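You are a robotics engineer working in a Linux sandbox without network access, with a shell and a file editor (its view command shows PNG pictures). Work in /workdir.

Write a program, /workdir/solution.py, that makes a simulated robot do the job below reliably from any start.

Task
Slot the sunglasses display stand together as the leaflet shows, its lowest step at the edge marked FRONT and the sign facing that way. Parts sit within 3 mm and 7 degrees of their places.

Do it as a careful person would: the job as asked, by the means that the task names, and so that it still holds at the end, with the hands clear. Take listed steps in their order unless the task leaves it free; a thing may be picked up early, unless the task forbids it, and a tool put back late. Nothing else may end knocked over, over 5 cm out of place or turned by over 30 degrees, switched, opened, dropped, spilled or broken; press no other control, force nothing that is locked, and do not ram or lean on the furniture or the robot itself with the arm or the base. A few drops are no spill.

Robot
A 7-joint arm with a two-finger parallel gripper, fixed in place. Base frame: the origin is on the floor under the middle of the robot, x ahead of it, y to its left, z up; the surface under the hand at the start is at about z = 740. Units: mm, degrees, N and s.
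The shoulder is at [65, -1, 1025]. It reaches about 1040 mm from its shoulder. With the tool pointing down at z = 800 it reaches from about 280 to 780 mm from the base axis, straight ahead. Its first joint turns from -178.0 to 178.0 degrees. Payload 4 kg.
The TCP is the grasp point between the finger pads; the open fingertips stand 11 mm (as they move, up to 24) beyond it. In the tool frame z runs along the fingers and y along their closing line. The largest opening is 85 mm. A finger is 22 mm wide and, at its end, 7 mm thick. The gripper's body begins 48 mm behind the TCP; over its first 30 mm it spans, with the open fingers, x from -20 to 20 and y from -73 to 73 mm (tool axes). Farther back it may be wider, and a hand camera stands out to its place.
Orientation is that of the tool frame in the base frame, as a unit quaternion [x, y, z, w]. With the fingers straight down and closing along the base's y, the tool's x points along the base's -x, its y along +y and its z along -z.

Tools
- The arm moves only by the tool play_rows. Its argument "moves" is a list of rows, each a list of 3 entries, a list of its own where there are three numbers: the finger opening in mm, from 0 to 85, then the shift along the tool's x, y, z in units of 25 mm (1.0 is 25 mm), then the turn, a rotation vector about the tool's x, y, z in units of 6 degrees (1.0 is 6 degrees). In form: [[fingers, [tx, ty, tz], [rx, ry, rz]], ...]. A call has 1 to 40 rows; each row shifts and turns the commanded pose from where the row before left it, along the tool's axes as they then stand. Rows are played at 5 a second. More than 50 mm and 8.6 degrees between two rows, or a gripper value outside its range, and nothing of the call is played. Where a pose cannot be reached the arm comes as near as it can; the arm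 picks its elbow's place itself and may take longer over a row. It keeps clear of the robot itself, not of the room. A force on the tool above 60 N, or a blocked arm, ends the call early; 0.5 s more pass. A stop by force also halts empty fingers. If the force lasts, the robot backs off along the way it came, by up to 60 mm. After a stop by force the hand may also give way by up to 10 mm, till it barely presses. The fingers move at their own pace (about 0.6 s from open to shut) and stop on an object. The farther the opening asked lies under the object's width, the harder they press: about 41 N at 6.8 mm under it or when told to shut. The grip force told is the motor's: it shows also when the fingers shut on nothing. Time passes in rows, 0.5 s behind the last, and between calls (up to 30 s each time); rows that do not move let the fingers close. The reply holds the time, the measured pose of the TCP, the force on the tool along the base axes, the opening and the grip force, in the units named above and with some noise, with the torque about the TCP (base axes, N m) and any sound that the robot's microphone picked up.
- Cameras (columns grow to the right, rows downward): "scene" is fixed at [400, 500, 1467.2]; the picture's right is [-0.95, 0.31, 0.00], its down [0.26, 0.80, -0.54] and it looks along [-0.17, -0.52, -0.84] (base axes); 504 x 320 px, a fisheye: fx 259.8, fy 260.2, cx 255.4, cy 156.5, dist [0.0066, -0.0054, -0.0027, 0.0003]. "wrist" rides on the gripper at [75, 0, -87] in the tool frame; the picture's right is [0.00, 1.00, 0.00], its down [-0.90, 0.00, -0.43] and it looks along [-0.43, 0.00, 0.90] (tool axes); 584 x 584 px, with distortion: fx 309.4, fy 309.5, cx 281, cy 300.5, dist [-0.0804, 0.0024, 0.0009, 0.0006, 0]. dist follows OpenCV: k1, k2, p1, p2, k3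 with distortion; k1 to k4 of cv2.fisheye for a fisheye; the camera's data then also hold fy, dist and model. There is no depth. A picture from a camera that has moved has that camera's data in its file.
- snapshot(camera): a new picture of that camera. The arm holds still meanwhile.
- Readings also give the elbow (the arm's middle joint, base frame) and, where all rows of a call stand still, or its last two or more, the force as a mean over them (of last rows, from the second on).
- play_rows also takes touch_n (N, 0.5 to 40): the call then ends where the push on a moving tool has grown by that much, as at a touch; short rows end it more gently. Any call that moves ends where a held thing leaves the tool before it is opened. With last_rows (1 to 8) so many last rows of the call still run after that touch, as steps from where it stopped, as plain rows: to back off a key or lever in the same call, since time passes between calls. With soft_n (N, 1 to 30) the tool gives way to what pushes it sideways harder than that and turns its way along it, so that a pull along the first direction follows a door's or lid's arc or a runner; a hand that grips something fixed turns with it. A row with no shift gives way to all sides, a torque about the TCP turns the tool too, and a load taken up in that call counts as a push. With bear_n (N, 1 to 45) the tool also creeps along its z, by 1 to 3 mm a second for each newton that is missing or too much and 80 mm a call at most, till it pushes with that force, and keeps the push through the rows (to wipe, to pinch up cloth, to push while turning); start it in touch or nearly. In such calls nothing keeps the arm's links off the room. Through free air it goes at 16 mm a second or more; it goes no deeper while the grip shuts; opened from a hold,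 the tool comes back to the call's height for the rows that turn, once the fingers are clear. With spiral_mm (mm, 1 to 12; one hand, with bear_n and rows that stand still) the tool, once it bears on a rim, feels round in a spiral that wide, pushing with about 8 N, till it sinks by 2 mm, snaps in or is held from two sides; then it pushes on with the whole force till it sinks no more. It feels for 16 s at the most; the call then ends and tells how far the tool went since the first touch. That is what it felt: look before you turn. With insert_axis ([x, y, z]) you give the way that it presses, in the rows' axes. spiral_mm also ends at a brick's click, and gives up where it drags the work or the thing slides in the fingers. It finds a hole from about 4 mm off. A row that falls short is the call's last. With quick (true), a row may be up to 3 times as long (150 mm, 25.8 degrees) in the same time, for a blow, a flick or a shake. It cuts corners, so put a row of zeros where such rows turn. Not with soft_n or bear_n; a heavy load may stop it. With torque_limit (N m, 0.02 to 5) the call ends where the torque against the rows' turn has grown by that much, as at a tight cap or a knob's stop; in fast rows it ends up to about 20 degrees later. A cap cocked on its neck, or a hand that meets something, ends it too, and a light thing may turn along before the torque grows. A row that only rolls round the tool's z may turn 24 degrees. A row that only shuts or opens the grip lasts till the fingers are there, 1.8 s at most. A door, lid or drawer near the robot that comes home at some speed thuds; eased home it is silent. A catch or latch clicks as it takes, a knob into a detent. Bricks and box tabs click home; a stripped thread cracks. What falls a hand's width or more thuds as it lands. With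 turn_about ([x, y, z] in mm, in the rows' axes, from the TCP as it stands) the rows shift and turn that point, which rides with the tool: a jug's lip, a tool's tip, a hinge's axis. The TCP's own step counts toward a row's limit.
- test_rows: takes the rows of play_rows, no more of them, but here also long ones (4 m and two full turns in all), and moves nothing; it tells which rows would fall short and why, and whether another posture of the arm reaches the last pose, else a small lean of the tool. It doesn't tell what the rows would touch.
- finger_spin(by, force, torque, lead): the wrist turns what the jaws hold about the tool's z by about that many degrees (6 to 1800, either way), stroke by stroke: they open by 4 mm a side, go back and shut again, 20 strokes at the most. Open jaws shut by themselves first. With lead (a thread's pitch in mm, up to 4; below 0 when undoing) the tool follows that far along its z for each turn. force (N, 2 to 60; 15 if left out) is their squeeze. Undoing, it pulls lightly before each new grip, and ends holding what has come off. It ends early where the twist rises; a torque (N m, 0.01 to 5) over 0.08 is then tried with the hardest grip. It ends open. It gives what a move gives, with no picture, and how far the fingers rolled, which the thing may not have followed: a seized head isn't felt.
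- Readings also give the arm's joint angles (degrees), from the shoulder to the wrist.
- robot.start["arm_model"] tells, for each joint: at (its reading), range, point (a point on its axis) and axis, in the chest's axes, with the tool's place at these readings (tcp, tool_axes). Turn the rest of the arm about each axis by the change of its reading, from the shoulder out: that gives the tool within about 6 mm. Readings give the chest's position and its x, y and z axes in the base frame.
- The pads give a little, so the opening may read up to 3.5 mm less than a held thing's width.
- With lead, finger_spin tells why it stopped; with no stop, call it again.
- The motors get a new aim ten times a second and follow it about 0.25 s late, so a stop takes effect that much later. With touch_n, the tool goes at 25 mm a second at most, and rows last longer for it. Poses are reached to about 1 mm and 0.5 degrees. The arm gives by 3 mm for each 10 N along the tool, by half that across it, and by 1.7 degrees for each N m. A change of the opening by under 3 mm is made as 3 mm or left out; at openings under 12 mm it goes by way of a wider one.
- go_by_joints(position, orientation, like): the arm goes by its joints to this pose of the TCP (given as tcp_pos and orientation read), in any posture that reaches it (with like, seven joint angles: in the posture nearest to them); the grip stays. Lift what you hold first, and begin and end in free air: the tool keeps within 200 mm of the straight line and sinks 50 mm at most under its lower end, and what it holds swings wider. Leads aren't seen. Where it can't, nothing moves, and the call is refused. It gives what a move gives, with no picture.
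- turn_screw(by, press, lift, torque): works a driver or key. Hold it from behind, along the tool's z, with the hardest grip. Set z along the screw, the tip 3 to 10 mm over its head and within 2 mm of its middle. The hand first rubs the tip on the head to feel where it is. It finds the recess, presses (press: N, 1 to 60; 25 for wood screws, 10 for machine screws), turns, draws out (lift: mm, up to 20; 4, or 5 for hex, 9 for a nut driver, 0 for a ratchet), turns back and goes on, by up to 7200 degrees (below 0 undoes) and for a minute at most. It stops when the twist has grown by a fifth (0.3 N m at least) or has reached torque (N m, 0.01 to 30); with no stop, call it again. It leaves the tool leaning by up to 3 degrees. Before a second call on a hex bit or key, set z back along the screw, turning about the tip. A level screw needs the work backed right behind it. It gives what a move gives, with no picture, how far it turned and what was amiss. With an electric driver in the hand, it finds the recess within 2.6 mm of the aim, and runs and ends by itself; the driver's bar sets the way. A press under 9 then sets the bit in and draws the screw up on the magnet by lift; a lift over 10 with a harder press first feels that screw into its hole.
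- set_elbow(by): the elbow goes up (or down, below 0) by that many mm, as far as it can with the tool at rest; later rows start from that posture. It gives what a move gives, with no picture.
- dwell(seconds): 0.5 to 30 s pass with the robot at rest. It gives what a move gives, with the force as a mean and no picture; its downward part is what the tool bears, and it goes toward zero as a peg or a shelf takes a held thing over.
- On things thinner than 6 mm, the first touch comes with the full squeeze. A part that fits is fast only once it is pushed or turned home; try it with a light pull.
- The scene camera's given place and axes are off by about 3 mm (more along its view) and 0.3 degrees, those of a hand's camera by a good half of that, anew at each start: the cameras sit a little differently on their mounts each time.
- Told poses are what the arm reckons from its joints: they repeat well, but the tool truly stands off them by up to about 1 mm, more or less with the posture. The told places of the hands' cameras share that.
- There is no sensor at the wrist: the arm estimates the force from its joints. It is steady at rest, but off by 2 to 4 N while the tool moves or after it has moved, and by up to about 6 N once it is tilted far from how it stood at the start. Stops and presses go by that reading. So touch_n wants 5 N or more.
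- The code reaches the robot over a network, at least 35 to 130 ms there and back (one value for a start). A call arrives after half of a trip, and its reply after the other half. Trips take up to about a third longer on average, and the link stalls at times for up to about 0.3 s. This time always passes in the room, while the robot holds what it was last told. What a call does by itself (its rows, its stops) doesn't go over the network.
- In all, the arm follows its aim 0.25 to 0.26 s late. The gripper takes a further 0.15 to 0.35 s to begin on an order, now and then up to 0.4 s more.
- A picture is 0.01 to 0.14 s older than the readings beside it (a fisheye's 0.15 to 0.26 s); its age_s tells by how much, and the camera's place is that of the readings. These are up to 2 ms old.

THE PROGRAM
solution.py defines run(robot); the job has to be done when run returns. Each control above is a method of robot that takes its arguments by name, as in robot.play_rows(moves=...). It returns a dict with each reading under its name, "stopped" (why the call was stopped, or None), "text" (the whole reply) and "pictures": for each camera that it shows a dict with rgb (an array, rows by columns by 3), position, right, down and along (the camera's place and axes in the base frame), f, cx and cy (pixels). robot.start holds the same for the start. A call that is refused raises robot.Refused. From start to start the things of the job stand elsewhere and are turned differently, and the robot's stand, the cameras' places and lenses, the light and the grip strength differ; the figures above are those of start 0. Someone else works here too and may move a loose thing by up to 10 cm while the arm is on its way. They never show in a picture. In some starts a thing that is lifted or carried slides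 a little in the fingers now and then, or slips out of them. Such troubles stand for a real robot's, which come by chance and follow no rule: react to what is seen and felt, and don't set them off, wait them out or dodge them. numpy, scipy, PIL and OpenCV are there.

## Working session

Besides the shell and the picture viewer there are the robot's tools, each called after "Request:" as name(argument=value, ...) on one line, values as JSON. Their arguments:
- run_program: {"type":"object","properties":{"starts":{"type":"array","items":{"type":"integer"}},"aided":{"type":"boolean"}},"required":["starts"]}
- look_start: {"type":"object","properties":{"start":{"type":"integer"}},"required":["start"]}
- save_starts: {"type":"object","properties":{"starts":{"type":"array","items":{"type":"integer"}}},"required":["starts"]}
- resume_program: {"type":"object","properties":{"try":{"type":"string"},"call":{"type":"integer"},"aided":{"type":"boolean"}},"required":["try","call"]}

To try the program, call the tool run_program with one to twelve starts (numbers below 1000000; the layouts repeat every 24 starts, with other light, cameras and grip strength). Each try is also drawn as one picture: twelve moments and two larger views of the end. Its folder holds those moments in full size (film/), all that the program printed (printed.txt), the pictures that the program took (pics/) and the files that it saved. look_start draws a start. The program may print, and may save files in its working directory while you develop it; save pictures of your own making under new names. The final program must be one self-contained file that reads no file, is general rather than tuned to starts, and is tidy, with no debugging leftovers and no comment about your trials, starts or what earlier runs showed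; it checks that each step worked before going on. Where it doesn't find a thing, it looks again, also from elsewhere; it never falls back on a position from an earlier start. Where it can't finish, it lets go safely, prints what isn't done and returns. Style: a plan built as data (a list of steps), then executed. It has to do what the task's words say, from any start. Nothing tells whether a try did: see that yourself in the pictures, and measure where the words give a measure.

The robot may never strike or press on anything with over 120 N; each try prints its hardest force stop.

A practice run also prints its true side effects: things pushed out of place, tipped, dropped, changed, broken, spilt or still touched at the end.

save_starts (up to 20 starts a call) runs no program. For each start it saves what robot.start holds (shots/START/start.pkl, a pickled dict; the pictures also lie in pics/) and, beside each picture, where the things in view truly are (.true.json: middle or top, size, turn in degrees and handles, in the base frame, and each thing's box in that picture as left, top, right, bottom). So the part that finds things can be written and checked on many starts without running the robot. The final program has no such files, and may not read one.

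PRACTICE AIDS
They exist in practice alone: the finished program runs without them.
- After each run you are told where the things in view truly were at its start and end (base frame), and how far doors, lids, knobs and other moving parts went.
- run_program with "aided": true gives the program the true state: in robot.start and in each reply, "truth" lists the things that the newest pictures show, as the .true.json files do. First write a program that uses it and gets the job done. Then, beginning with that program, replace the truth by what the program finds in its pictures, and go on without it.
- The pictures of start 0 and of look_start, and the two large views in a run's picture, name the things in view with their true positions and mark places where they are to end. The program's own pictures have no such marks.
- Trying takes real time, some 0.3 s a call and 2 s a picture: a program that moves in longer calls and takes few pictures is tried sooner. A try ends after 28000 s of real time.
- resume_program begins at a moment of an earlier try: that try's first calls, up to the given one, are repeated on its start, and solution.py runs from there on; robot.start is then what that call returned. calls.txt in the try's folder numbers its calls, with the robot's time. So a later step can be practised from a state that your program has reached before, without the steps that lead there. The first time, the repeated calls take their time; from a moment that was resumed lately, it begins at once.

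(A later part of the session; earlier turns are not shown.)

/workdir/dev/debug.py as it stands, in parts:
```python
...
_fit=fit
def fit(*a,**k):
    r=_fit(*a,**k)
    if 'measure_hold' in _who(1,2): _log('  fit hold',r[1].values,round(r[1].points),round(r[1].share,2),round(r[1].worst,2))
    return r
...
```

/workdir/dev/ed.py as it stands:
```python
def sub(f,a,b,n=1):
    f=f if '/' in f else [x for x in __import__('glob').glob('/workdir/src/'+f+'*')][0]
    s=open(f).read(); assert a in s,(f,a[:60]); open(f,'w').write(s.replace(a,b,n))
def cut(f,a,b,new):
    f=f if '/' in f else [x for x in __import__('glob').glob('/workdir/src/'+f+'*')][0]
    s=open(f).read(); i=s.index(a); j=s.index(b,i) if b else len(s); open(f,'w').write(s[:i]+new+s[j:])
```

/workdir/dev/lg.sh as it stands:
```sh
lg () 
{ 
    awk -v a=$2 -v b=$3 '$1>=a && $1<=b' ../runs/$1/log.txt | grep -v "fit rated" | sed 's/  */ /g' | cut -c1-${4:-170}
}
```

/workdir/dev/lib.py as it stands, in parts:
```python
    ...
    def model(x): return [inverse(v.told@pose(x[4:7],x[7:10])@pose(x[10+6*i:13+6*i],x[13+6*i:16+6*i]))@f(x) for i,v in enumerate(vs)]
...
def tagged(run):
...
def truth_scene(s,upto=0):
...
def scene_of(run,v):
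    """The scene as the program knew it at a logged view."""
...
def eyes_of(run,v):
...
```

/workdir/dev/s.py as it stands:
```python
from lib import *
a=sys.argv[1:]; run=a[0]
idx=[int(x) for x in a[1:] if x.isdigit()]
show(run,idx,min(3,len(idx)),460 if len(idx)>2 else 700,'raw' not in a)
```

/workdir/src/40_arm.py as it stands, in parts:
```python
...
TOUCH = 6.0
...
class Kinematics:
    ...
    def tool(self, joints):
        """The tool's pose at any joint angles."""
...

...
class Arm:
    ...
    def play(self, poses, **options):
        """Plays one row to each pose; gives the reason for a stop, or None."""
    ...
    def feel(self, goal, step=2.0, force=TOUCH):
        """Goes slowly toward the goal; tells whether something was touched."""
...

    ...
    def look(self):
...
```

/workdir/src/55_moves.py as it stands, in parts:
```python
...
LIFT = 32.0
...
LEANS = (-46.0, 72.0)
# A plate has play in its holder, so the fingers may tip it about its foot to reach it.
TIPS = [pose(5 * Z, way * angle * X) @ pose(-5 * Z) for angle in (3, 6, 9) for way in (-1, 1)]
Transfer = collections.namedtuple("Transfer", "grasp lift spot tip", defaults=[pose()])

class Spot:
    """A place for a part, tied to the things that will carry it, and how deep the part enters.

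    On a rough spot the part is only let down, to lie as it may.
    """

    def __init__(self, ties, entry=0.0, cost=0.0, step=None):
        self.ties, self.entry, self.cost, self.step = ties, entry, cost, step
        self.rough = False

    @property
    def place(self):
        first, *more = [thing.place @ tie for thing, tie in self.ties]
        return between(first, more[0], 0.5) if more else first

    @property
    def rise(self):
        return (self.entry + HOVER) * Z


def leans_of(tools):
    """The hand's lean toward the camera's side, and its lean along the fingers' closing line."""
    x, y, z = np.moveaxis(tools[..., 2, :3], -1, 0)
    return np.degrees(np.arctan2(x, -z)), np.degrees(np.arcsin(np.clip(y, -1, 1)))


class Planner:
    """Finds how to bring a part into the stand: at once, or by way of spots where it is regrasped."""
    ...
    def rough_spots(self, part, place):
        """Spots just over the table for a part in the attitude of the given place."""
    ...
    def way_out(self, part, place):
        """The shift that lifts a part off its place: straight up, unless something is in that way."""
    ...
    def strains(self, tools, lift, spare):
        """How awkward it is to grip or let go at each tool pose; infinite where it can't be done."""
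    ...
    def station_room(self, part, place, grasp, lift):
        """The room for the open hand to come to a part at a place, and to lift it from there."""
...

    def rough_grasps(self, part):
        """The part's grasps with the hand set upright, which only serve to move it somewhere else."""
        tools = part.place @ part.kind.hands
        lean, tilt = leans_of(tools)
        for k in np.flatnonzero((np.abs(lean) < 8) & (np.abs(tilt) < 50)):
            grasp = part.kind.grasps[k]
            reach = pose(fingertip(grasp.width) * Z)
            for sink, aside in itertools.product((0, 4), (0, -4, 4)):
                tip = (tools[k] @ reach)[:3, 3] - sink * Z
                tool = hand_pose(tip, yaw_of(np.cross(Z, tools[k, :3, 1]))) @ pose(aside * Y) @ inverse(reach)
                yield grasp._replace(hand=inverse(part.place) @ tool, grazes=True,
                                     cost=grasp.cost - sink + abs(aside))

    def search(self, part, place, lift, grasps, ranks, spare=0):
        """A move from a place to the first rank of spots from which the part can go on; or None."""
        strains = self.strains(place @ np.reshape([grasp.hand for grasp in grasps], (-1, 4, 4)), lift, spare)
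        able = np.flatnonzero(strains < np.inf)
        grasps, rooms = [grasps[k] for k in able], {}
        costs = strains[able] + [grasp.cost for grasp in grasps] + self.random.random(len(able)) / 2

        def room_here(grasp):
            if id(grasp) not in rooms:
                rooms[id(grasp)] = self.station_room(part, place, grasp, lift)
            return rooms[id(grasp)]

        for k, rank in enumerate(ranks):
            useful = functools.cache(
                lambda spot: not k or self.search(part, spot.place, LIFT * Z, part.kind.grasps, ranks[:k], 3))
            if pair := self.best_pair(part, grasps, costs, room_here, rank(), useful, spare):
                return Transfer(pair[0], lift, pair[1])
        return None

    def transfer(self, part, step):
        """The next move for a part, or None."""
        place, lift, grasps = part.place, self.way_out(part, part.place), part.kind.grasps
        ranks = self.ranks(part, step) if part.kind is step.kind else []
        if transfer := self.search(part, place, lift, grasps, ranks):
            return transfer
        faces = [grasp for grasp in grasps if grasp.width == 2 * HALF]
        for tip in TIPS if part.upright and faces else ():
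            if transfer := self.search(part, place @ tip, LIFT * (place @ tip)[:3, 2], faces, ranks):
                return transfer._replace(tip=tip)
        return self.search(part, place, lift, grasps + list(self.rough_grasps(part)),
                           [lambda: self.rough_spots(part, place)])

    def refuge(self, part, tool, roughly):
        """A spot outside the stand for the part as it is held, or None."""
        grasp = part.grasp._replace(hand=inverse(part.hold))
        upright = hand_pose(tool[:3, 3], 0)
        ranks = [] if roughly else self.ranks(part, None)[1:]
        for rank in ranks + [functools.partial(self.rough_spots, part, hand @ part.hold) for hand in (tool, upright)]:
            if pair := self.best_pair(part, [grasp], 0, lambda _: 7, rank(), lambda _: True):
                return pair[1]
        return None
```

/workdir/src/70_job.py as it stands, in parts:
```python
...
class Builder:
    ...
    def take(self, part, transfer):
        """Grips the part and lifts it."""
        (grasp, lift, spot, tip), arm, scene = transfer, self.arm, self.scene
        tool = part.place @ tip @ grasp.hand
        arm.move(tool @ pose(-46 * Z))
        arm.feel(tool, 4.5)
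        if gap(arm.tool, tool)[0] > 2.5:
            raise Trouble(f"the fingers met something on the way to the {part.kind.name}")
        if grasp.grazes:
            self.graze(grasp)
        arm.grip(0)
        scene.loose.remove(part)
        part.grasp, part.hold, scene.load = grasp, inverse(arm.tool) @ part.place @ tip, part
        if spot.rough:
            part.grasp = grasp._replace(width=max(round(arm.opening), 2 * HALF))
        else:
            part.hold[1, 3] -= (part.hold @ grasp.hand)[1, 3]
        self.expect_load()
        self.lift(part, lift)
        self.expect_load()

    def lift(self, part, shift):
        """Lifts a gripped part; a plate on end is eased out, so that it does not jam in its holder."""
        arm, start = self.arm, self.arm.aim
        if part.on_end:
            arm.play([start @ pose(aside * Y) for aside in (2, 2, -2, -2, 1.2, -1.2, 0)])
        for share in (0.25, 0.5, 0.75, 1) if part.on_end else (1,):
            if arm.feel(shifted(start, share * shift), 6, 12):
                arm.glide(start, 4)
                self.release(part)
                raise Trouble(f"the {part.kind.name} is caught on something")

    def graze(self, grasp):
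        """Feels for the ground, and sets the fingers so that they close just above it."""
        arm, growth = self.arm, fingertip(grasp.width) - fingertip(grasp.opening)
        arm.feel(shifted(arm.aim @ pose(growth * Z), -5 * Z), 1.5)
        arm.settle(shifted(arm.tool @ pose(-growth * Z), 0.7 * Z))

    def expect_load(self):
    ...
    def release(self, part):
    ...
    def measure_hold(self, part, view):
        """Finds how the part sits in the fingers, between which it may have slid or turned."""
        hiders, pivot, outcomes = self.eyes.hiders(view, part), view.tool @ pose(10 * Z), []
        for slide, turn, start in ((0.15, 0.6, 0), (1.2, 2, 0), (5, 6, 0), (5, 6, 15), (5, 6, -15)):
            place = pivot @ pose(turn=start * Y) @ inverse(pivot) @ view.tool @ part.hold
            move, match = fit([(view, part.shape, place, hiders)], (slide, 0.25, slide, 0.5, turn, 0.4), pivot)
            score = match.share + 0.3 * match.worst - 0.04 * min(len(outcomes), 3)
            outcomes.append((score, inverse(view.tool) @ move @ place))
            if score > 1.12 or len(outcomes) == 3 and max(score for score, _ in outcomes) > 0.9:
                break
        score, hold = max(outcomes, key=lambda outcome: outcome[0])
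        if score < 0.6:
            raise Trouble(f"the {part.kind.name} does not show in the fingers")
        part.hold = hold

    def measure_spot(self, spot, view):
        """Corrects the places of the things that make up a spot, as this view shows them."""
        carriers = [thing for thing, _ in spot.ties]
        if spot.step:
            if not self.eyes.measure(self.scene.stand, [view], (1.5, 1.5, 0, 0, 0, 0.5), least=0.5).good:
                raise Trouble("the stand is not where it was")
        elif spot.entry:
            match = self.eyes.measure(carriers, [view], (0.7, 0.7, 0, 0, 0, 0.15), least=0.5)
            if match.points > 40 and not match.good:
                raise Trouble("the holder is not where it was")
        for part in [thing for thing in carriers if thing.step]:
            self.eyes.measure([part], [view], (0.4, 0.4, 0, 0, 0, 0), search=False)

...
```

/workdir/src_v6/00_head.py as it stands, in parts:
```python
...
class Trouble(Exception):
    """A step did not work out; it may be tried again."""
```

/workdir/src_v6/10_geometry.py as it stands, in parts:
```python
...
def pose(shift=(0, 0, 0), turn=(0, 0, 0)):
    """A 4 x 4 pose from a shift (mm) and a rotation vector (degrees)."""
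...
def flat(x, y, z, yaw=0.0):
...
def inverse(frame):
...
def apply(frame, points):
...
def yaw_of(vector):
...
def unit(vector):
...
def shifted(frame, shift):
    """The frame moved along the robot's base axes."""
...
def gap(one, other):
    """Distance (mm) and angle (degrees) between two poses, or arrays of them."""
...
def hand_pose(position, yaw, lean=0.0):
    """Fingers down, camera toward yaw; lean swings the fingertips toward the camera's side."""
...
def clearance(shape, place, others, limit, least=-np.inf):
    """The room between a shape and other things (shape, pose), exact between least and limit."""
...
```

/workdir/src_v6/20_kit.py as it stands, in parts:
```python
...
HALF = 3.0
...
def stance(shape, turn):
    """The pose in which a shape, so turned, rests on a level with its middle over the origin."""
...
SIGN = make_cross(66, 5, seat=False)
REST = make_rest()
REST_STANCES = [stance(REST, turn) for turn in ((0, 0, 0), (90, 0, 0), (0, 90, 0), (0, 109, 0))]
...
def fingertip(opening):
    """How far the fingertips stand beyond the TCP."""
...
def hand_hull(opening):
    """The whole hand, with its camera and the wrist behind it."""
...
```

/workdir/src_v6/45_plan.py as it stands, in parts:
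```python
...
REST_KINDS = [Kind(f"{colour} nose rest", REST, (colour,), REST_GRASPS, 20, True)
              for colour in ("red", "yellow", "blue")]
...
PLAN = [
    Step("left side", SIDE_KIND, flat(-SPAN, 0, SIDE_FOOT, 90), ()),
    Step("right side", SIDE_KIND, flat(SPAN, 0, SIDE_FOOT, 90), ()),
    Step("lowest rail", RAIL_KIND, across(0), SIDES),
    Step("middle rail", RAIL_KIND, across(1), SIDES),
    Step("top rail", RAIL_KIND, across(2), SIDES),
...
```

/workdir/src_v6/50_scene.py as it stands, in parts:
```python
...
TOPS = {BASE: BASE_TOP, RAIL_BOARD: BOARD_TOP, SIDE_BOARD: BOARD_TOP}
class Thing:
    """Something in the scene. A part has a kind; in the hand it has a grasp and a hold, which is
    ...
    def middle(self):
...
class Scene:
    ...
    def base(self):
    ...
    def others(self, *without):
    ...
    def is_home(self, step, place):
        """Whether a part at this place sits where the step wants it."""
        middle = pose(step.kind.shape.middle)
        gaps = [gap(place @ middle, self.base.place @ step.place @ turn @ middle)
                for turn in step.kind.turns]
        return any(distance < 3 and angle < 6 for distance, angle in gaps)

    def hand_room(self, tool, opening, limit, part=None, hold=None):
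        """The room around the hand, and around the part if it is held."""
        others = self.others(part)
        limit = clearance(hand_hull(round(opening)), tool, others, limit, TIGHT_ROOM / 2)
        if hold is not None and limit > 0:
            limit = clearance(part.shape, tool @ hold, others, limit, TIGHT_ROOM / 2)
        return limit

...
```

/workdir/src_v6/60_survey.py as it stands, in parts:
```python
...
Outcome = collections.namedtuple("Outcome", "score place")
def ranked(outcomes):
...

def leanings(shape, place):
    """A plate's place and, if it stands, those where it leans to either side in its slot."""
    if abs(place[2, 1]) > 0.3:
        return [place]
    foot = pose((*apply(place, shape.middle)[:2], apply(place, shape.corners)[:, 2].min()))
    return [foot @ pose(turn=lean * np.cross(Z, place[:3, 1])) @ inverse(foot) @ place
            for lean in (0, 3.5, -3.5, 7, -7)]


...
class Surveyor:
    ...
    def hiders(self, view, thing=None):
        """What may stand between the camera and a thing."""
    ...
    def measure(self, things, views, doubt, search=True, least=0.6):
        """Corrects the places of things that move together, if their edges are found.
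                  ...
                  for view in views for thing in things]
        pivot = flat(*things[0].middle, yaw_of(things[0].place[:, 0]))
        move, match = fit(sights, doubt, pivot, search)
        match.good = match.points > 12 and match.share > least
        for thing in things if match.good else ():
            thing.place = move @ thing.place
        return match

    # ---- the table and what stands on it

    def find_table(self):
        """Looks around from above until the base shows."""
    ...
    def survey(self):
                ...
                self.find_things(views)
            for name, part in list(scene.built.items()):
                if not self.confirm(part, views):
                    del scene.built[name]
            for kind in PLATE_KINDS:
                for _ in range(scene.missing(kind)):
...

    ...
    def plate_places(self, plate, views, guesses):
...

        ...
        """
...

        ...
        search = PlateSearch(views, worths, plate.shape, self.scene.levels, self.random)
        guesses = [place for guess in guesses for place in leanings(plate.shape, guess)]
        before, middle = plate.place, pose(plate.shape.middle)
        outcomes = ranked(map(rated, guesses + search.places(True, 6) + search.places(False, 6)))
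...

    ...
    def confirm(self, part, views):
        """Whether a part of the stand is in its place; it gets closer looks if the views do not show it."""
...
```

View /workdir/dev/a.png

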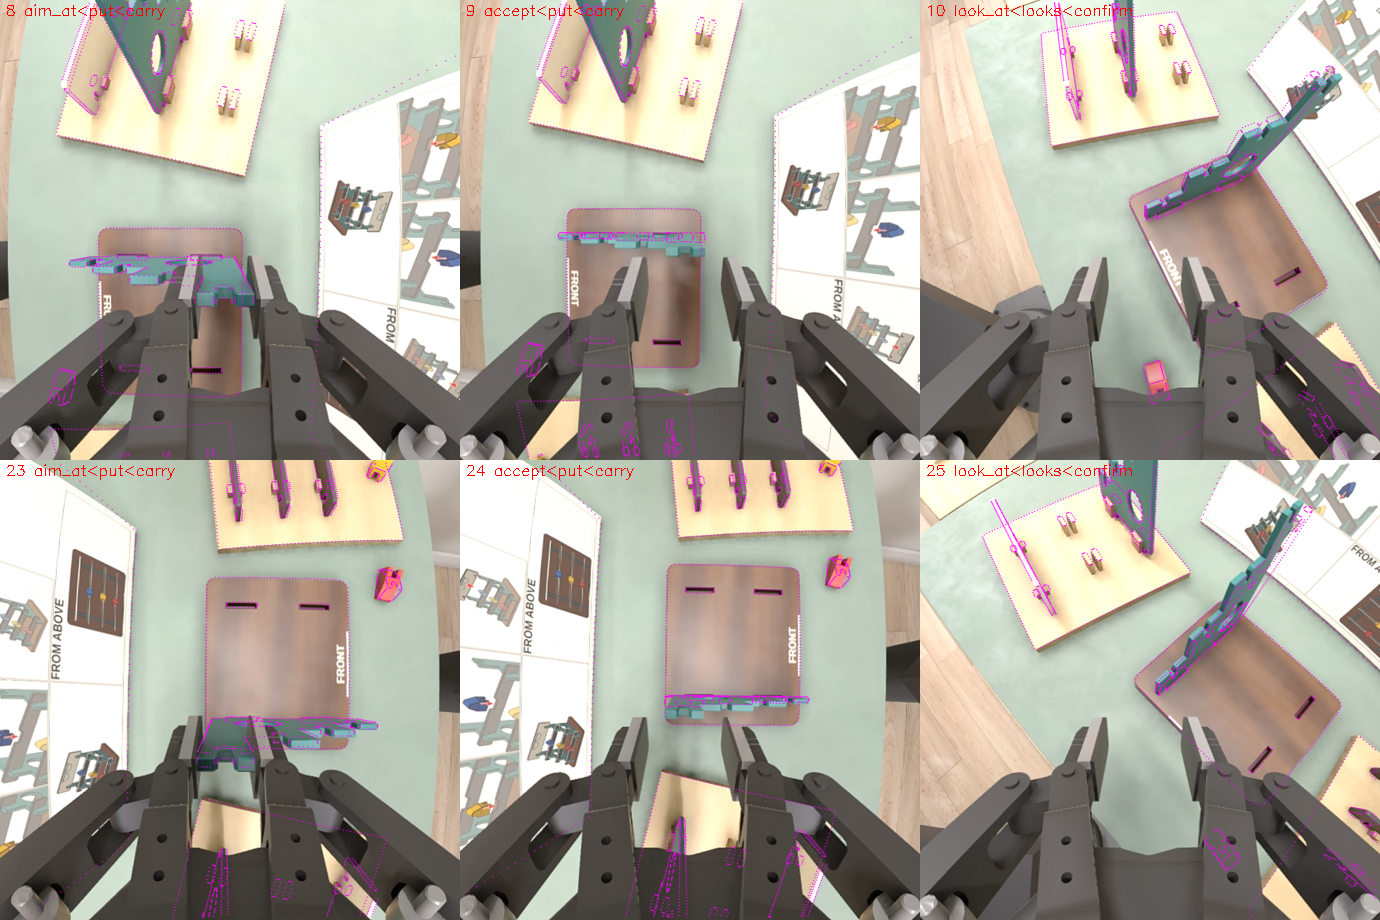

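```bash
cd /workdir/dev; cat > t.py <<'Q'
import glob,re,collections,numpy as np
for f in sorted(glob.glob('/workdir/runs/0[23]*/log.txt')):
    if f.split('/')[-2][:3] not in ('026','032','033','024','025'): continue
    L=open(f).read().split('\n'); cur=None; out=[]
    for i,l in enumerate(L):
        m=re.search(r'transfer (.*?) lean \[(.*?)\] > \[(.*?)\].* to (\w+)',l)
        if m: cur=m.group(1) if m.group(4)=='stand' else None; lean=m.group(3).split()[0]
        if 'measure_spot' in l and 'fit' in l: pts=l.split(']')[1].split()[0]
        if cur and 'side' in cur and 'lower True' in l and float(l.split()[0])<1000:
            s=[x for x in L[i:i+12] if 'shows_home' in x][:2]
            if len(s)<2: continue
            b=np.array(re.search(r'\[(.*?)\]',s[0]).group(1).split(),float); sd=s[1].split(']')[1].split()
            v=np.array(re.search(r'\[(.*?)\]',s[1]).group(1).split(),float)
            out.append(f"{cur[0]}{lean} n{pts} bx{b[0]:.1f} y{v[1]:.1f} r{v[3]:.1f} {sd[1]}/{sd[2]}"+(' !!' if float(sd[2])<0.45 else ''))
    print(f.split('/')[-2][2:].replace('start',''),' | '.join(out))
Q
python3 t.py
```

```text
6_1 l25. n71 bx0.2 y-0.0 r-0.3 0.92/0.65 | r25. n503 bx0.2 y0.0 r-0.1 0.89/0.67
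6_102 l25. n90 bx0.2 y-0.0 r0.1 0.75/0.68 | r25. n503 bx0.0 y0.0 r-0.4 0.54/0.25 !! | r25. n77 bx1.1 y0.7 r1.6 0.86/0.81
6_11 l0. n189 bx0.1 y-0.2 r0.0 0.88/0.82 | r25. n513 bx-0.5 y-0.1 r0.7 0.81/0.71
6_111 l20. n78 bx0.3 y-0.2 r0.1 0.73/0.7 | r25. n523 bx-0.5 y0.1 r0.0 0.92/0.68
6_117 l25. n91 bx0.5 y0.0 r-0.3 0.86/0.69 | r25. n487 bx0.2 y0.1 r-0.1 0.87/0.67
6_138 l25. n76 bx0.3 y0.0 r-0.6 0.94/0.79 | r10. n446 bx-0.2 y0.4 r-0.3 0.92/0.88
6_17 
6_4 l10. n205 bx0.1 y-0.1 r-0.2 0.88/0.85 | r25. n490 bx0.1 y-0.4 r-0.5 0.57/0.21 !! | r25. n75 bx0.9 y-0.0 r0.0 0.92/0.71
2_109 l35. n50 bx0.3 y-0.1 r-0.1 0.86/0.82 | r25. n490 bx-0.1 y0.1 r0.2 0.89/0.64
2_125 l15. n122 bx0.0 y0.2 r-0.2 0.82/0.77 | r15. n498 bx0.0 y0.1 r-0.2 0.82/0.8
2_128 l25. n70 bx0.4 y0.2 r0.3 0.81/0.78 | r15. n469 bx0.1 y0.2 r-0.1 0.87/0.83
2_16 l25. n75 bx0.1 y0.1 r-0.6 0.88/0.69 | r25. n493 bx0.2 y0.0 r-0.5 0.85/0.76
2_17 l5. n207 bx-0.2 y-0.1 r-0.3 0.94/0.93 | r25. n493 bx0.2 y0.6 r-0.8 0.86/0.63
2_19 l20. n103 bx0.6 y-0.0 r0.1 0.71/0.63 | r25. n490 bx-0.3 y-0.1 r0.1 0.81/0.64
2_20 l20. n78 bx-0.1 y0.1 r0.1 0.64/0.59 | r15. n446 bx-0.1 y0.1 r-0.0 0.85/0.79
2_23 l20. n92 bx0.2 y-0.1 r0.0 0.79/0.66 | r25. n511 bx-0.3 y0.1 r0.3 0.77/0.6
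3_113 l5. n215 bx-0.4 y-0.2 r-0.0 0.92/0.9 | l25. n188 bx0.3 y0.7 r1.7 0.82/0.71 | r50. n28 bx0.5 y0.2 r0.1 0.92/0.9
3_121 l25. n89 bx0.4 y-0.0 r-0.7 0.86/0.77 | r25. n503 bx-0.1 y-0.1 r0.1 0.83/0.74
3_125 l15. n132 bx0.0 y0.2 r-0.1 0.85/0.82 | r20. n505 bx0.1 y-0.0 r-0.1 0.73/0.65
3_126 l25. n77 bx-0.3 y0.9 r-0.4 0.39/0.2 !! | l25. n203 bx-0.1 y-0.1 r-0.3 0.72/0.68 | r25. n517 bx-0.4 y0.1 r0.3 0.8/0.67
3_132 l20. n125 bx0.7 y-0.0 r0.0 0.7/0.65 | r30. n83 bx-1.1 y0.1 r0.5 0.74/0.72
3_136 l25. n75 bx1.3 y0.1 r-0.2 0.66/0.29 !! | l25. n186 bx0.8 y0.1 r0.0 0.65/0.21 !! | l25. n87 bx0.2 y-0.0 r-0.3 0.9/0.71 | r25. n514 bx0.0 y0.0 r-0.4 0.86/0.72
3_18 l25. n93 bx0.4 y-0.1 r-0.6 0.88/0.66 | r25. n485 bx-0.0 y0.7 r0.3 0.85/0.74
3_20 l25. n76 bx0.1 y0.1 r-0.4 0.92/0.69 | r20. n501 bx-0.0 y0.2 r-0.1 0.67/0.63
```

```bash
cd /workdir/dev; . lg.sh; lg 033_start136 900 1060 150 | grep "transfer\|TROUBLE\|lower [TF]\|NOT\|DONE\|look#\|settle\|hold \|measure_spot\|reach_for\|grip 0" | grep -v "fit hold" | head -50; lg 033_start136 900 1060 150 | grep "fit hold" | head -8
```

```text
 902.7 grip 0 -> 22.1 33.3
 909.5 look#72 aim_at<put<carry
 909.5 hold [ 6.59 0.17 -5.26] [ -0.02 -21.46 0.07]
 913.8 look#73 aim_at<put<carry
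 913.8 hold [0.06 0.11 0.02] [0.03 0.01 0.05]
 919.8 lower False above home 11.5
 937.2 look#74 aim_at<put<carry
 937.2 hold [-0.09 -0.42 -0.03] [-0.02 -0.15 -0.38]
 943.2 lower False above home 10.7
 951.5 look#75 aim_at<put<carry
 951.5 hold [ 0.06 0.39 -0. ] [0. 0.08 0.31]
 957.4 lower False above home 12.5
 971.0 look#76 aim_at<put<carry
 971.0 hold [-0.28 0.06 -0.18] [0.02 0.1 0.02]
 977.0 lower False above home 9.9
 994.3 look#77 aim_at<put<carry
 994.3 hold [ 0.56 -0.06 -0.21] [ 0. -0.04 -0.09]
1000.4 lower False above home 13.8
1024.5 look#78 aim_at<put<carry
1024.5 hold [0.19 0.19 0.11] [ 0.02 -0.09 0.12]
1030.6 lower False above home 9.3
1047.5 look#79 aim_at<put<carry
1047.5 hold [-0.15 -0.11 -0.09] [-0.03 0.05 -0.09]
1053.4 lower False above home 14.7
1054.4 TROUBLE put<carry<advance<carry_out the blue nose rest does not go into its place
1054.4 look#80 free_hand<carry_out<run
1054.4 hold [-0.13 0.04 -0.11] [-0.01 0.11 0.02]
 909.5 fit hold [-0.34 0.21 -0.24 -0.09 -0.55 -0.11] 67 0.6 0.44
 909.5 fit hold [-0.31 0.19 -0.95 0. -0.97 -0.12] 67 0.75 0.62
 909.5 fit hold [-0.23 0.19 -1.08 -0.01 -0.98 -0.12] 67 0.73 0.6
 909.5 fit hold [ -0. 0.23 -1.47 -0.09 -15.4 0.12] 66 0.74 0.61
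 909.5 fit hold [ 6.59 0.17 -5.26 -0.03 -6.46 0.06] 40 0.93 0.86
 913.8 fit hold [0.06 0.11 0.02 0.03 0.01 0.05] 40 0.9 0.81
 937.2 fit hold [-0.09 -0.42 -0.03 -0.02 -0.15 -0.38] 40 0.9 0.81
 951.5 fit hold [ 0.06 0.39 -0. 0. 0.08 0.31] 40 0.88 0.76
```

```bash
cd /workdir/dev; . lg.sh; lg 033_start126 640 1300 190 | grep "transfer\|TROUBLE\|lower [TF]\|DONE\|settle " | cut -c1-170 | head -50
```

```text
 667.4 lower True above home 0.3
 671.9 DONE red nose rest
 671.9 transfer yellow nose rest lean [-12. -0.] > [-12. 0.] w 20 30 tcp in part [ 4. 0. 46.] lift [ 0. 0. 32.] to stand [396. 404. 819.] up [0. 0. 1.]
 705.9 lower True above home 0.0
 710.7 DONE yellow nose rest
 710.7 no transfer blue nose rest
 710.7 TROUBLE advance<carry_out<run<run there is no way to take the blue nose rest
 743.7 settle blue nose rest True [516.3 336.1 749.8] up [ 0. 1. -0.]
 743.7 no transfer blue nose rest
 743.7 TROUBLE advance<carry_out<run<run there is no way to take the blue nose rest
 781.5 settle blue nose rest True [516.4 335.8 750.8] up [ 0.03 1. -0.02]
 781.5 no transfer blue nose rest
 781.5 TROUBLE advance<carry_out<run<run there is no way to take the blue nose rest
 823.1 settle blue nose rest True [516.3 336. 749.8] up [ 0. 1. -0.]
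 823.1 no transfer blue nose rest
 823.1 TROUBLE advance<carry_out<run<run there is no way to take the blue nose rest
 865.7 settle blue nose rest True [516.2 336.2 749.7] up [0. 1. 0.]
 865.7 no transfer blue nose rest
 865.7 TROUBLE advance<carry_out<run<run there is no way to take the blue nose rest
 907.9 settle blue nose rest True [516.2 336.2 749.8] up [0. 1. 0.]
 907.9 no transfer blue nose rest
 907.9 TROUBLE advance<carry_out<run<run there is no way to take the blue nose rest
 962.5 settle blue nose rest True [516.2 336.1 750. ] up [0. 1. 0.]
 962.5 no transfer blue nose rest
 962.5 TROUBLE advance<carry_out<run<run there is no way to take the blue nose rest
1011.5 settle blue nose rest True [516.1 336.2 749.8] up [ 0. 1. -0.]
1011.5 no transfer blue nose rest
1011.5 TROUBLE advance<carry_out<run<run there is no way to take the blue nose rest
1056.5 settle blue nose rest True [516.5 336. 749.9] up [ 0. 1. -0.]
1056.5 no transfer blue nose rest
1056.5 TROUBLE advance<carry_out<run<run there is no way to take the blue nose rest
1100.0 settle blue nose rest True [516.2 336.2 749.7] up [0. 1. 0.]
1100.0 no transfer blue nose rest
1100.0 TROUBLE advance<carry_out<run<run there is no way to take the blue nose rest
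1143.8 settle blue nose rest True [516.1 336. 749.9] up [0. 1. 0.]
1143.8 transfer blue nose rest lean [-5. 0.] > [-5. -0.] w 22 31 tcp in part [ 0. 19. 11.] lift [ 0. 0. 32.] to table [222. 457. 750.] up [0. 1. 0.]
1187.4 lower True above home 0.4
1208.2 settle blue nose rest True [208.3 443.4 749.9] up [-0. 1. 0.]
1208.2 transfer blue nose rest lean [-35. 0.] > [41. 0.] w 22 31 tcp in part [ 0. 18. 25.] lift [ 0. 0. 32.] to table [246. 486. 742.] up [0. 0.2 1. ]
1266.6 lower True above home 0.4
1279.9 settle blue nose rest True [244.8 486.4 759.9] up [ 0. -0. 1.]
1279.9 transfer blue nose rest lean [0. 0.] > [0. 0.] w 20 30 tcp in part [ 0. 0. 46.] lift [ 0. 0. 32.] to stand [428. 435. 857.] up [0. 0. 1.]
```

```bash
cd /workdir/dev; grep "look#" ../runs/033_start126/log.txt | awk '$1>700 && $1<790' | tr '\n' ';'; cat > t.py <<'Q'
from lib import *
vs=tagged('033_start126'); v=vs[66]; sc=scene_of('033_start126',v)
print(list(sc.built),[(p.kind.name,p.middle.round()) for p in sc.loose])
part=[p for p in sc.loose if p.shape is REST][0]; pl=Planner(sc)
print(apply(inverse(sc.base.place),part.middle), (inverse(sc.base.place)@part.place)[:3,:3])
lift=pl.way_out(part,part.place); print(lift)
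G=part.kind.grasps; st=pl.strains(part.place@part.kind.hands,lift,0)
import collections
res=collections.Counter()
for k in np.flatnonzero(st<np.inf):
    g=G[k]; tool=part.place@g.hand
    r=pl.station_room(part,part.place,g,lift)
    if r<1:
        why=[(n,round(clearance(hand_hull(round(g.opening)),tool,[(t.shape,t.place)],5),1)) for n,t in list(sc.fixtures.items())+list(sc.built.items())]
        res[(g.width,int(round(leans_of(tool)[0]/10)*10),round(yaw_of((inverse(sc.base.place)@tool)[:3,0])/45)*45,tuple(n for n,c in why if c<1))]+=1
    else: print('ok',g.width,leans_of(tool),r)
for k,n in sorted(res.items()): print(k,n)
Q
python3 t.py | head -70; python3 s.py 033_start136 71 72 73
```

```text
 710.7 look#56 accept<put<carry; 719.5 look#57 look_at<survey<carry_out; 723.0 look#58 look_at<survey<carry_out; 726.0 look#59 look_at<survey<carry_out; 742.1 look#60 look_at<looks<inspect_rest; 743.7 look#61 look_at<looks<inspect_rest; 754.9 look#62 look_at<survey<carry_out; 759.1 look#63 look_at<survey<carry_out; 761.9 look#64 look_at<survey<carry_out; 780.1 look#65 look_at<looks<inspect_rest; 781.5 look#66 look_at<looks<inspect_rest;['left side', 'right side', 'lowest rail', 'middle rail', 'top rail', 'red nose rest', 'yellow nose rest'] [('sign', array([ 43., 616., 785.])), ('blue nose rest', array([516., 338., 750.]))]
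[131.02  25.77   9.74] [[ 0.05  0.   -1.  ]
 [-1.    0.   -0.05]
 [ 0.    1.    0.  ]]
[ 0.  0. 32.]
ok 22 (np.float64(-20.000000000000004), np.float64(-3.5083546492674376e-15)) 1.211665445709258
ok 22 (np.float64(-15.000000000000009), np.float64(-3.5083546492674368e-15)) 1.8782985877809324
ok 22 (np.float64(-10.000000000000002), np.float64(-3.5083546492674376e-15)) 2.3330617791980615
ok 22 (np.float64(-5.000000000000007), np.float64(-3.5083546492674368e-15)) 1.3622817998752907
ok 22 (np.float64(-20.000000000000004), np.float64(-3.5083546492674376e-15)) 1.3255237679814655
ok 22 (np.float64(-15.000000000000009), np.float64(-3.5083546492674368e-15)) 1.8782985877808471
ok 22 (np.float64(-10.000000000000002), np.float64(-3.5083546492674376e-15)) 2.154945156413362
ok 22 (np.float64(-5.000000000000007), np.float64(-3.5083546492674368e-15)) 1.5799393601781446
ok 22 (np.float64(-20.000000000000004), np.float64(-3.5083546492674376e-15)) 1.3255237679814371
ok 22 (np.float64(-15.000000000000009), np.float64(-3.5083546492674368e-15)) 2.1968897661208686
ok 22 (np.float64(-10.000000000000002), np.float64(-3.5083546492674376e-15)) 3.271687221939338
ok 22 (np.float64(-5.000000000000007), np.float64(-3.5083546492674368e-15)) 1.7254051133395123
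ok 22 (np.float64(-20.000000000000004), np.float64(-3.5083546492674376e-15)) 3.437041834998311
ok 22 (np.float64(-15.000000000000009), np.float64(-3.5083546492674368e-15)) 4.581844158752766
ok 22 (np.float64(-10.000000000000002), np.float64(-3.5083546492674376e-15)) 5.771687221939274
ok 22 (np.float64(-5.000000000000007), np.float64(-3.5083546492674368e-15)) 2.711758673753195
(22, -50, -180, ('base', 'left side', 'right side', 'middle rail', 'top rail', 'yellow nose rest')) 2
(22, -50, -180, ('table', 'base', 'left side', 'right side', 'middle rail', 'top rail', 'yellow nose rest')) 2
(22, -40, -180, ('left side', 'right side', 'middle rail', 'top rail', 'yellow nose rest')) 5
(22, -40, -180, ('table', 'base', 'left side', 'right side', 'middle rail', 'top rail', 'yellow nose rest')) 1
(22, -40, -180, ('table', 'left side', 'right side', 'middle rail', 'top rail', 'yellow nose rest')) 2
(22, -40, 0, ('rail board',)) 7
(22, -40, 0, ('table', 'rail board')) 5
(22, -30, -180, ('right side', 'middle rail', 'top rail', 'yellow nose rest')) 3
(22, -30, -180, ('table', 'right side', 'middle rail', 'top rail', 'yellow nose rest')) 1
(22, -30, 0, ('rail board',)) 3
(22, -30, 0, ('table', 'rail board')) 1
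(22, -20, -180, ('right side', 'middle rail', 'top rail', 'yellow nose rest')) 7
(22, -20, -180, ('table', 'right side', 'middle rail', 'top rail', 'yellow nose rest')) 1
(22, -20, 0, ('rail board',)) 3
(22, -20, 0, ('table', 'rail board')) 1
(22, -10, -180, ('right side', 'middle rail', 'top rail', 'yellow nose rest')) 3
(22, -10, -180, ('right side', 'top rail')) 4
(22, -10, -180, ('right side', 'top rail', 'yellow nose rest')) 1
(22, 0, -180, ('right side', 'top rail')) 8
(22, 0, 0, ('right side', 'top rail')) 4
(22, 0, 0, ('top rail',)) 4
(22, 10, -180, ('right side', 'top rail')) 8
(22, 10, 0, ('right side', 'middle rail', 'top rail')) 3
(22, 10, 0, ('right side', 'top rail')) 5
(22, 20, -180, ('rail board',)) 2
(22, 20, -180, ('rail board', 'top rail')) 1
(22, 20, -180, ('right side', 'top rail')) 4
(22, 20, -180, ('table', 'rail board', 'top rail')) 1
(22, 20, -180, ('top rail',)) 4
(22, 20, 0, ('right side', 'middle rail', 'top rail')) 7
(22, 20, 0, ('table', 'right side', 'middle rail', 'top rail')) 1
(22, 30, -180, ('rail board',)) 3
(22, 30, -180, ('table', 'rail board')) 1
(22, 30, 0, ('right side', 'middle rail', 'top rail')) 3
(22, 30, 0, ('table', 'right side', 'middle rail', 'top rail')) 1
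(22, 40, -180, ('rail board',)) 7
(22, 40, -180, ('table', 'rail board')) 5
(22, 40, 0, ('right side', 'middle rail', 'top rail')) 3
(22, 40, 0, ('right side', 'middle rail', 'top rail', 'yellow nose rest')) 2
(22, 40, 0, ('table', 'right side', 'middle rail', 'top rail')) 1
(22, 40, 0, ('table', 'right side', 'middle rail', 'top rail', 'yellow nose rest')) 2
(22, 50, -180, ('rail board',)) 2
(22, 50, -180, ('table', 'rail board')) 2
(22, 50, 0, ('base', 'left side', 'right side', 'middle rail', 'top rail', 'yellow nose rest')) 1
(22, 50, 0, ('left side', 'right side', 'middle rail', 'top rail', 'yellow nose rest')) 3
(22, 50, 0, ('table', 'base', 'left side', 'right side', 'middle rail', 'top rail', 'yellow nose rest')) 3
(22, 50, 0, ('table', 'left side', 'right side', 'middle rail', 'top rail', 'yellow nose rest')) 1
(22, 60, -180, ('rail board',)) 2
(22, 60, -180, ('table', 'rail board')) 6
```

View /workdir/dev/a.png

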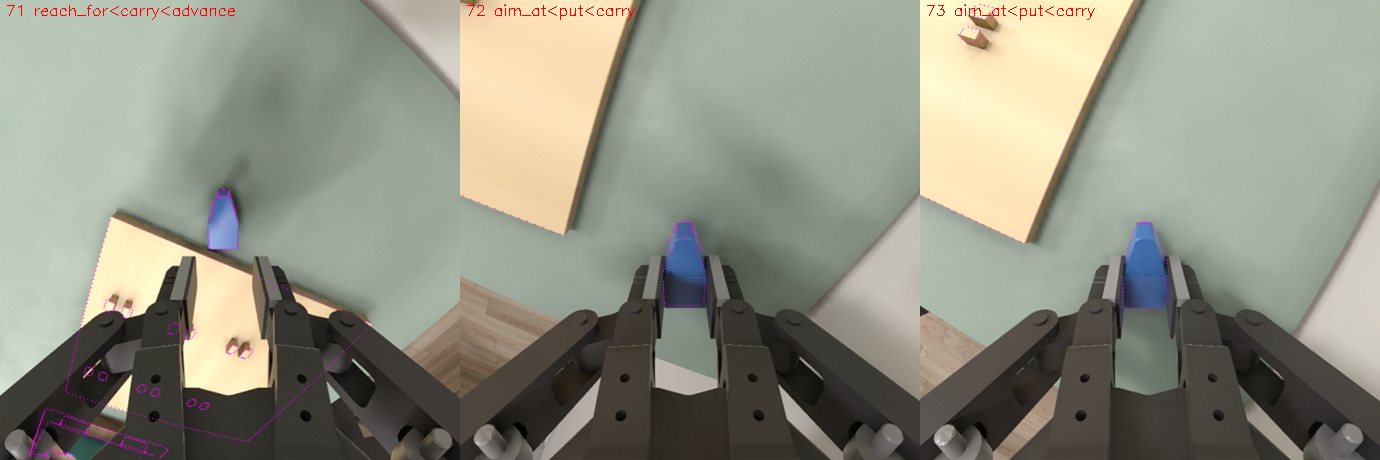

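```bash
cd /workdir/dev; cat > e.py <<'Q'
from ed import *
# righting and board check
sub('50','''    @property
    def on_end(self):
        return self.shape is not REST and abs(self.place[2, 0]) > 0.95
''','''    @property
    def on_end(self):
        return self.shape is not REST and abs(self.place[2, 0]) > 0.95

    @property
    def stands(self):
        """Whether this is a plate that stands on one of its edges, as in a slot."""
        return self.shape is not REST and abs(self.place[2, 1]) < 0.2

    def leaned(self, angle):
        """The place of a standing plate that leans about its foot by this angle, toward its y."""
        foot = pose(apply(self.place, self.shape.corners)[:, 2].min() * Z + 5 * Z)
        up = unit(Z - self.place[2, 1] * self.place[:3, 1])
        foot[:2, 3] = (self.middle - up * (self.middle[2] - foot[2, 3]) / up[2])[:2]
        turn = (angle + np.degrees(np.arcsin(self.place[2, 1]))) * unit(np.cross(Z, self.place[:3, 1]))
        return foot @ pose(turn=turn) @ inverse(foot) @ self.place
''')
cut('50','''        middle = pose(step.kind.shape.middle)
''','''    def hand_room''','''        for turn in step.kind.turns:
            home, shape = self.base.place @ step.place @ turn, step.kind.shape
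            distance, angle = gap(place @ pose(shape.middle), home @ pose(shape.middle))
            farthest = np.linalg.norm(apply(place, shape.corners) - apply(home, shape.corners), axis=1).max()
            if distance < 3 and angle < 6 and farthest < 6:
                return True
        return False

''')
cut('60','def leanings(','def fit(','')
sub('60','''        guesses = [place for guess in guesses for place in leanings(plate.shape, guess)]
''','''        guesses = [Thing(plate.shape, guess) for guess in guesses]
        guesses = [guess.place for guess in guesses] + [
            guess.leaned(angle) for guess in guesses if guess.stands for angle in (0, 3.5, -3.5, 7, -7)]
''')
cut('55','# A plate has play','Transfer =','')
cut('55','''        place, lift, grasps = part.place, self.way_out''','''    def refuge(''','''        place, grasps = part.place, part.kind.grasps
        lift = self.way_out(part, part.leaned(0) if part.stands else place)
        ranks = self.ranks(part, step) if part.kind is step.kind else []
        if transfer := self.search(part, place, lift, grasps, ranks):
            return transfer
        faces = [grasp for grasp in grasps if grasp.width == 2 * HALF]
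        for angle in (3, 6) if part.stands and faces else ():
            # A plate has play in its holder, so the fingers may tip it toward the arm to reach it.
            tipped = part.leaned(angle * np.sign((self.scene.model.shoulder - part.middle) @ place[:3, 1]))
            if transfer := self.search(part, tipped, LIFT * Z, faces, ranks):
                return transfer._replace(tip=inverse(place) @ tipped)
        return self.search(part, place, lift, grasps + list(self.rough_grasps(part)),
                           [lambda: self.rough_spots(part, place)])

''')
Q
python3 e.py; cat > t.py <<'Q'
from lib import *
np.set_printoptions(precision=3)
for P in (flat(100,200,752,30),flat(100,200,752,30)@pose(turn=5*X),flat(100,200,752,30)@stance(SIGN,90*Y)@pose(turn=-4*Z),flat(100,200,752,30)@stance(SIGN,180*X)):
    t=Thing(SIGN,P)
    for a in (0,6):
        Q=t.leaned(a); d=apply(Q,SIGN.corners)-apply(P,SIGN.corners); z=apply(P,SIGN.corners)[:,2]
        print(a,np.degrees(np.arcsin(Q[2,1])).round(2),'foot moves',np.linalg.norm(d[z<z.min()+8],axis=1).max().round(2),'top along y',(d[z.argmax()]@P[:3,1]).round(2))
Q
python3 t.py
```

```text
0 0.0 foot moves 0.0 top along y 0.0
6 -6.0 foot moves 0.61 top along y 6.39
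0 -0.0 foot moves 0.49 top along y 5.33
6 -6.0 foot moves 1.08 top along y 11.63
0 -0.0 foot moves 0.4 top along y -12.49
6 -6.0 foot moves 0.2 top along y 6.26
0 0.0 foot moves 0.0 top along y 0.0
6 -6.0 foot moves 0.61 top along y 6.39
```

```bash
cd /workdir/dev; cat > e.py <<'Q'
from ed import *
cut('50','''        foot = pose(apply(self.place, self.shape.corners)''','''        return foot @''','''        normal, lowest = self.place[:3, 1], apply(self.place, self.shape.corners)[:, 2].min()
        foot = pose(self.middle + (normal[2] * normal - Z) * (self.middle[2] - lowest - 5))
        turn = (angle + np.degrees(np.arcsin(normal[2]))) * np.cross(Z, normal)
''')
Q
python3 e.py; cat > t.py <<'Q'
from lib import *
from multiprocessing import Pool
def one(run):
    vs=tagged(run); out=[]
    for v in vs[:110]:
        if v.tag.startswith(('reach_for','take')):
            e=eyes_of(run,v); sc=e.scene
            part=min(sc.loose,key=lambda p:np.linalg.norm(p.middle-(v.tool@pose(75*Z))[:3,3]))
            if not part.stands: continue
            for t in [t for t in sc.fixtures.values() if t.shape in TOPS and clearance(part.shape,part.place,[(t.shape,t.place)],3)<2]:
                P=t.place
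                m=e.measure([t],[v],(0.7,0.7,0,0,0,0.15),least=0.5)
                # the same board, had it been lifted at the part's edge
                s=np.sign(apply(inverse(P),part.middle)[1]-1e-3); res=[]
                for T in (pose(-32*Z),pose((0,-s*125,0))@pose(turn=-s*9*X)@pose((0,s*125,0))):
                    t.place=P@T; res.append(e.measure([t],[v],(0.7,0.7,0,0,0,0.15),least=0.5).share)
                out.append((round(m.share,2),round(m.points),part.kind.name,run,*np.round(res,2)))
    return out
R=sum(Pool(2).map(one,[d.split('/')[-1] for d in sorted(glob.glob('/workdir/runs/03[23]*')) if '113' not in d]),[])
print(len(R)); 
for r in sorted(R)[:8]: print(r)
print('points',sorted(r[1] for r in R)[:12]); print(np.percentile([r[0] for r in R],[10,50,90]),np.percentile([r[4:] for r in R],[50,90,100],axis=0))
Q
time python3 t.py
```

```text
94
(np.float64(0.52), 234, 'rail', '032_start128', np.float64(0.16), np.float64(0.24))
(np.float64(0.53), 236, 'rail', '033_start132', np.float64(0.12), np.float64(0.15))
(np.float64(0.54), 241, 'rail', '033_start18', np.float64(0.17), np.float64(0.23))
(np.float64(0.55), 197, 'rail', '032_start19', np.float64(0.18), np.float64(0.18))
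(np.float64(0.56), 200, 'rail', '033_start136', np.float64(0.15), np.float64(0.22))
(np.float64(0.56), 239, 'rail', '032_start109', np.float64(0.14), np.float64(0.21))
(np.float64(0.57), 230, 'rail', '033_start20', np.float64(0.22), np.float64(0.22))
(np.float64(0.57), 231, 'rail', '033_start125', np.float64(0.23), np.float64(0.25))
points [133, 137, 138, 139, 140, 141, 149, 157, 159, 165, 168, 168]
[0.59 0.71 0.83] [[0.21 0.3 ]
 [0.42 0.44]
 [0.66 0.67]]
real	0m58.600s
user	1m14.050s
sys	0m35.920s
```

```bash
cd /workdir/dev; cat > e.py <<'Q'
from ed import *
sub('70','''        self.expect_load()
        self.lift(part, lift)
''','''        self.expect_load()
        if part.stands and not grasp.grazes and gap(tip, pose())[1] < 1:
            arm.feel(part.leaned(0) @ inverse(part.hold), 2, 2 * TOUCH)
        self.lift(part, lift)
''')
sub('70','''        """Grips the part and lifts it."""''','''        """Grips the part and lifts it; a leaning plate is first set upright, lest it jam in its slot."""''')
cut('70','''    def lift(self''','''    def graze(''','''    def lift(self, part, shift):
        """Lifts a gripped part, and puts it back if it is caught or takes its holder along."""
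        arm, start = self.arm, self.arm.aim
        holders = [thing for thing in self.scene.fixtures.values() if thing.shape in TOPS and part.stands
                   and clearance(part.shape, part.place, [(thing.shape, thing.place)], 3) < 2]
        if part.on_end:
            arm.play([start @ pose(aside * Y) for aside in (2, 2, -2, -2, 1.2, -1.2, 0)])
        shares = (0.25, 0.5, 0.75, 1) if part.on_end else (1,)
        if (any(arm.feel(shifted(start, share * shift), 6, 2 * TOUCH) for share in shares)
                or any(self.eyes.has_moved(holder, arm.look()) for holder in holders)):
            arm.feel(start, 4, 2 * TOUCH)
            self.release(part)
            raise Trouble(f"the {part.kind.name} is caught on something")

''')
sub('70','''            match = self.eyes.measure(carriers, [view], (0.7, 0.7, 0, 0, 0, 0.15), least=0.5)
            if match.points > 40 and not match.good:
                raise Trouble("the holder is not where it was")
''','''            raise Trouble("the holder is not where it was")
''')
sub('70','''        elif spot.entry:
            raise''','''        elif spot.entry and self.eyes.has_moved(carriers[0], view):
            raise''')
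sub('60','''    # ---- the table and what stands on it
''','''    def has_moved(self, thing, view):
        """Whether a view shows a board or the base away from its place, which it corrects otherwise."""
        match = self.measure([thing], [view], (0.7, 0.7, 0, 0, 0, 0.15), least=0.42)
        return match.points > 40 and not match.good

    # ---- the table and what stands on it
''')
cut('70','''        hiders, pivot, outcomes =''','''        if score < 0.6''','''        hiders, pivot, outcomes, points = self.eyes.hiders(view, part), view.tool @ pose(10 * Z), [], 0
        for slide, turn, start in ((0.15, 0.6, 0), (1.2, 2, 0), (5, 6, 0), (5, 6, 15), (5, 6, -15)):
            place = pivot @ pose(turn=start * Y) @ inverse(pivot) @ view.tool @ part.hold
            move, match = fit([(view, part.shape, place, hiders)], (slide, 0.25, slide, 0.5, turn, 0.4), pivot)
            points = points or match.points or 1
            score = ((match.share + 0.3 * match.worst) * min(match.points / points, 1) ** 0.4
                     - 0.04 * min(len(outcomes), 3))
            outcomes.append(Outcome(score, inverse(view.tool) @ move @ place))
            if score > 1.12 or len(outcomes) == 3 and ranked(outcomes)[0].score > 0.9:
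                break
        score, hold = ranked(outcomes)[0]
''')
sub('60','''            for name, part in list(scene.built.items()):
                if not self.confirm(part, views):
                    del scene.built[name]
''','''            for name, part in reversed(list(scene.built.items())):
                bears = any(name in other.step.onto for other in scene.built.values())
                if not (bears or self.confirm(part, views)):
                    del scene.built[name]
''')
cut('55','''    def rough_grasps(''','''    def search(''','''    def rough_grasps(self, part):
        """Grasps near the part's own, with level fingers, which only serve to move it somewhere else."""
        tools = part.place @ part.kind.hands
        lean, tilt = leans_of(tools)
        for k in np.flatnonzero((np.abs(lean) < 3) & (np.abs(tilt) < 50)):
            grasp = part.kind.grasps[k]
            reach = pose(fingertip(grasp.width) * Z)
            tip = flat(*(tools[k] @ reach)[:3, 3], yaw_of(np.cross(Z, tools[k, :3, 1])))
            for angle, along, aside, sink in itertools.product((0, -15, 15, 30), (0, -9, 9), (0, -4, 4), (0, 4)):
                tool = tip @ hand_pose((along, aside, -sink), 0, angle) @ inverse(reach)
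                yield grasp._replace(hand=inverse(part.place) @ tool, grazes=True,
                                     cost=grasp.cost - sink + abs(aside) + abs(along) / 2)

''')
Q
python3 e.py; cat > t.py <<'Q'
from lib import *
from multiprocessing import Pool
def one(seed):
    r=np.random.default_rng(seed)
    while True:
        s=int(r.integers(24)); sc=truth_scene(s)
        if sc: break
    sc.loose=[p for p in sc.loose if p.shape is SIGN]
    for st in PLAN[:5]:
        t=Thing(st.kind.shape,sc.base.place@st.place,st.kind); t.step=st; sc.built[st.name]=t
    while True:
        p=r.uniform((-170,-150),(170,150)); g=(np.abs(p)-(105,88)).max()
        P=sc.base.place@flat(*p,0,r.uniform(0,360))@REST_STANCES[r.integers(4)]
        if 8<g<55 and clearance(REST,shifted(P,.5*Z),sc.others(sc.fixtures['table']),5)>0.5: break
    part=Thing(REST,P,REST_KINDS[0]); sc.loose.append(part); t0=time.time()
    f=Planner(sc).transfer(part,PLAN[5])
    return ('side' if abs(p[0])-105>abs(p[1])-88 else 'back' if p[1]>0 else 'front'),int(g),'-' if not f else 'R' if f.spot.rough else 'o',round(time.time()-t0),p.round(),s
R=Pool(2).map(one,range(140))
for w in ('side','back','front'):
    print(w,' '.join(f'{g}{k}' for a,g,k,t,p,s in sorted(R,key=lambda x:x[1]) if a==w))
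print(sorted(r[3] for r in R)[-10:]); print([(r[4].tolist(),r[5]) for r in R if r[2]=='-'])
Q
time python3 t.py
```

```text
side 12o 15R 16R 16R 17o 21o 21o 23o 24o 24o 25o 28o 28o 28o 29o 29o 30o 30o 30o 31o 31o 31o 32o 34o 34o 34o 35o 35o 36o 37o 38o 38o 38o 39o 39o 39o 40o 41o 41o 42o 42o 43o 44o 45o 45o 46o 47o 48o 50o 51o 51o 52o
back 18o 19o 20- 21o 22o 24o 24R 24R 25o 26o 28o 28o 30o 31o 32o 32o 33o 34o 35- 36R 37o 38o 38o 39o 39o 40- 40- 42o 42o 45o 46o 48o 49o 49o 52o 52o 52o 52o 53o 53R 54o 54o 54o
front 16o 18- 18o 22R 23o 25o 25o 25o 25o 25o 26o 26o 28o 28o 29o 31o 32o 33o 34o 35o 37o 38o 38o 38o 39o 40o 40o 41o 41o 42o 43o 44o 45o 45o 47o 47o 47o 48o 48o 49o 49o 52o 53o 53o 54o
[2, 2, 2, 2, 2, 3, 3, 3, 3, 7]
[([-120.0, 128.0], 3), ([24.0, -106.0], 22), ([52.0, 109.0], 3), ([-98.0, 124.0], 1), ([-112.0, 128.0], 3)]
real	1m11.983s
user	2m16.236s
sys	0m2.438s
```

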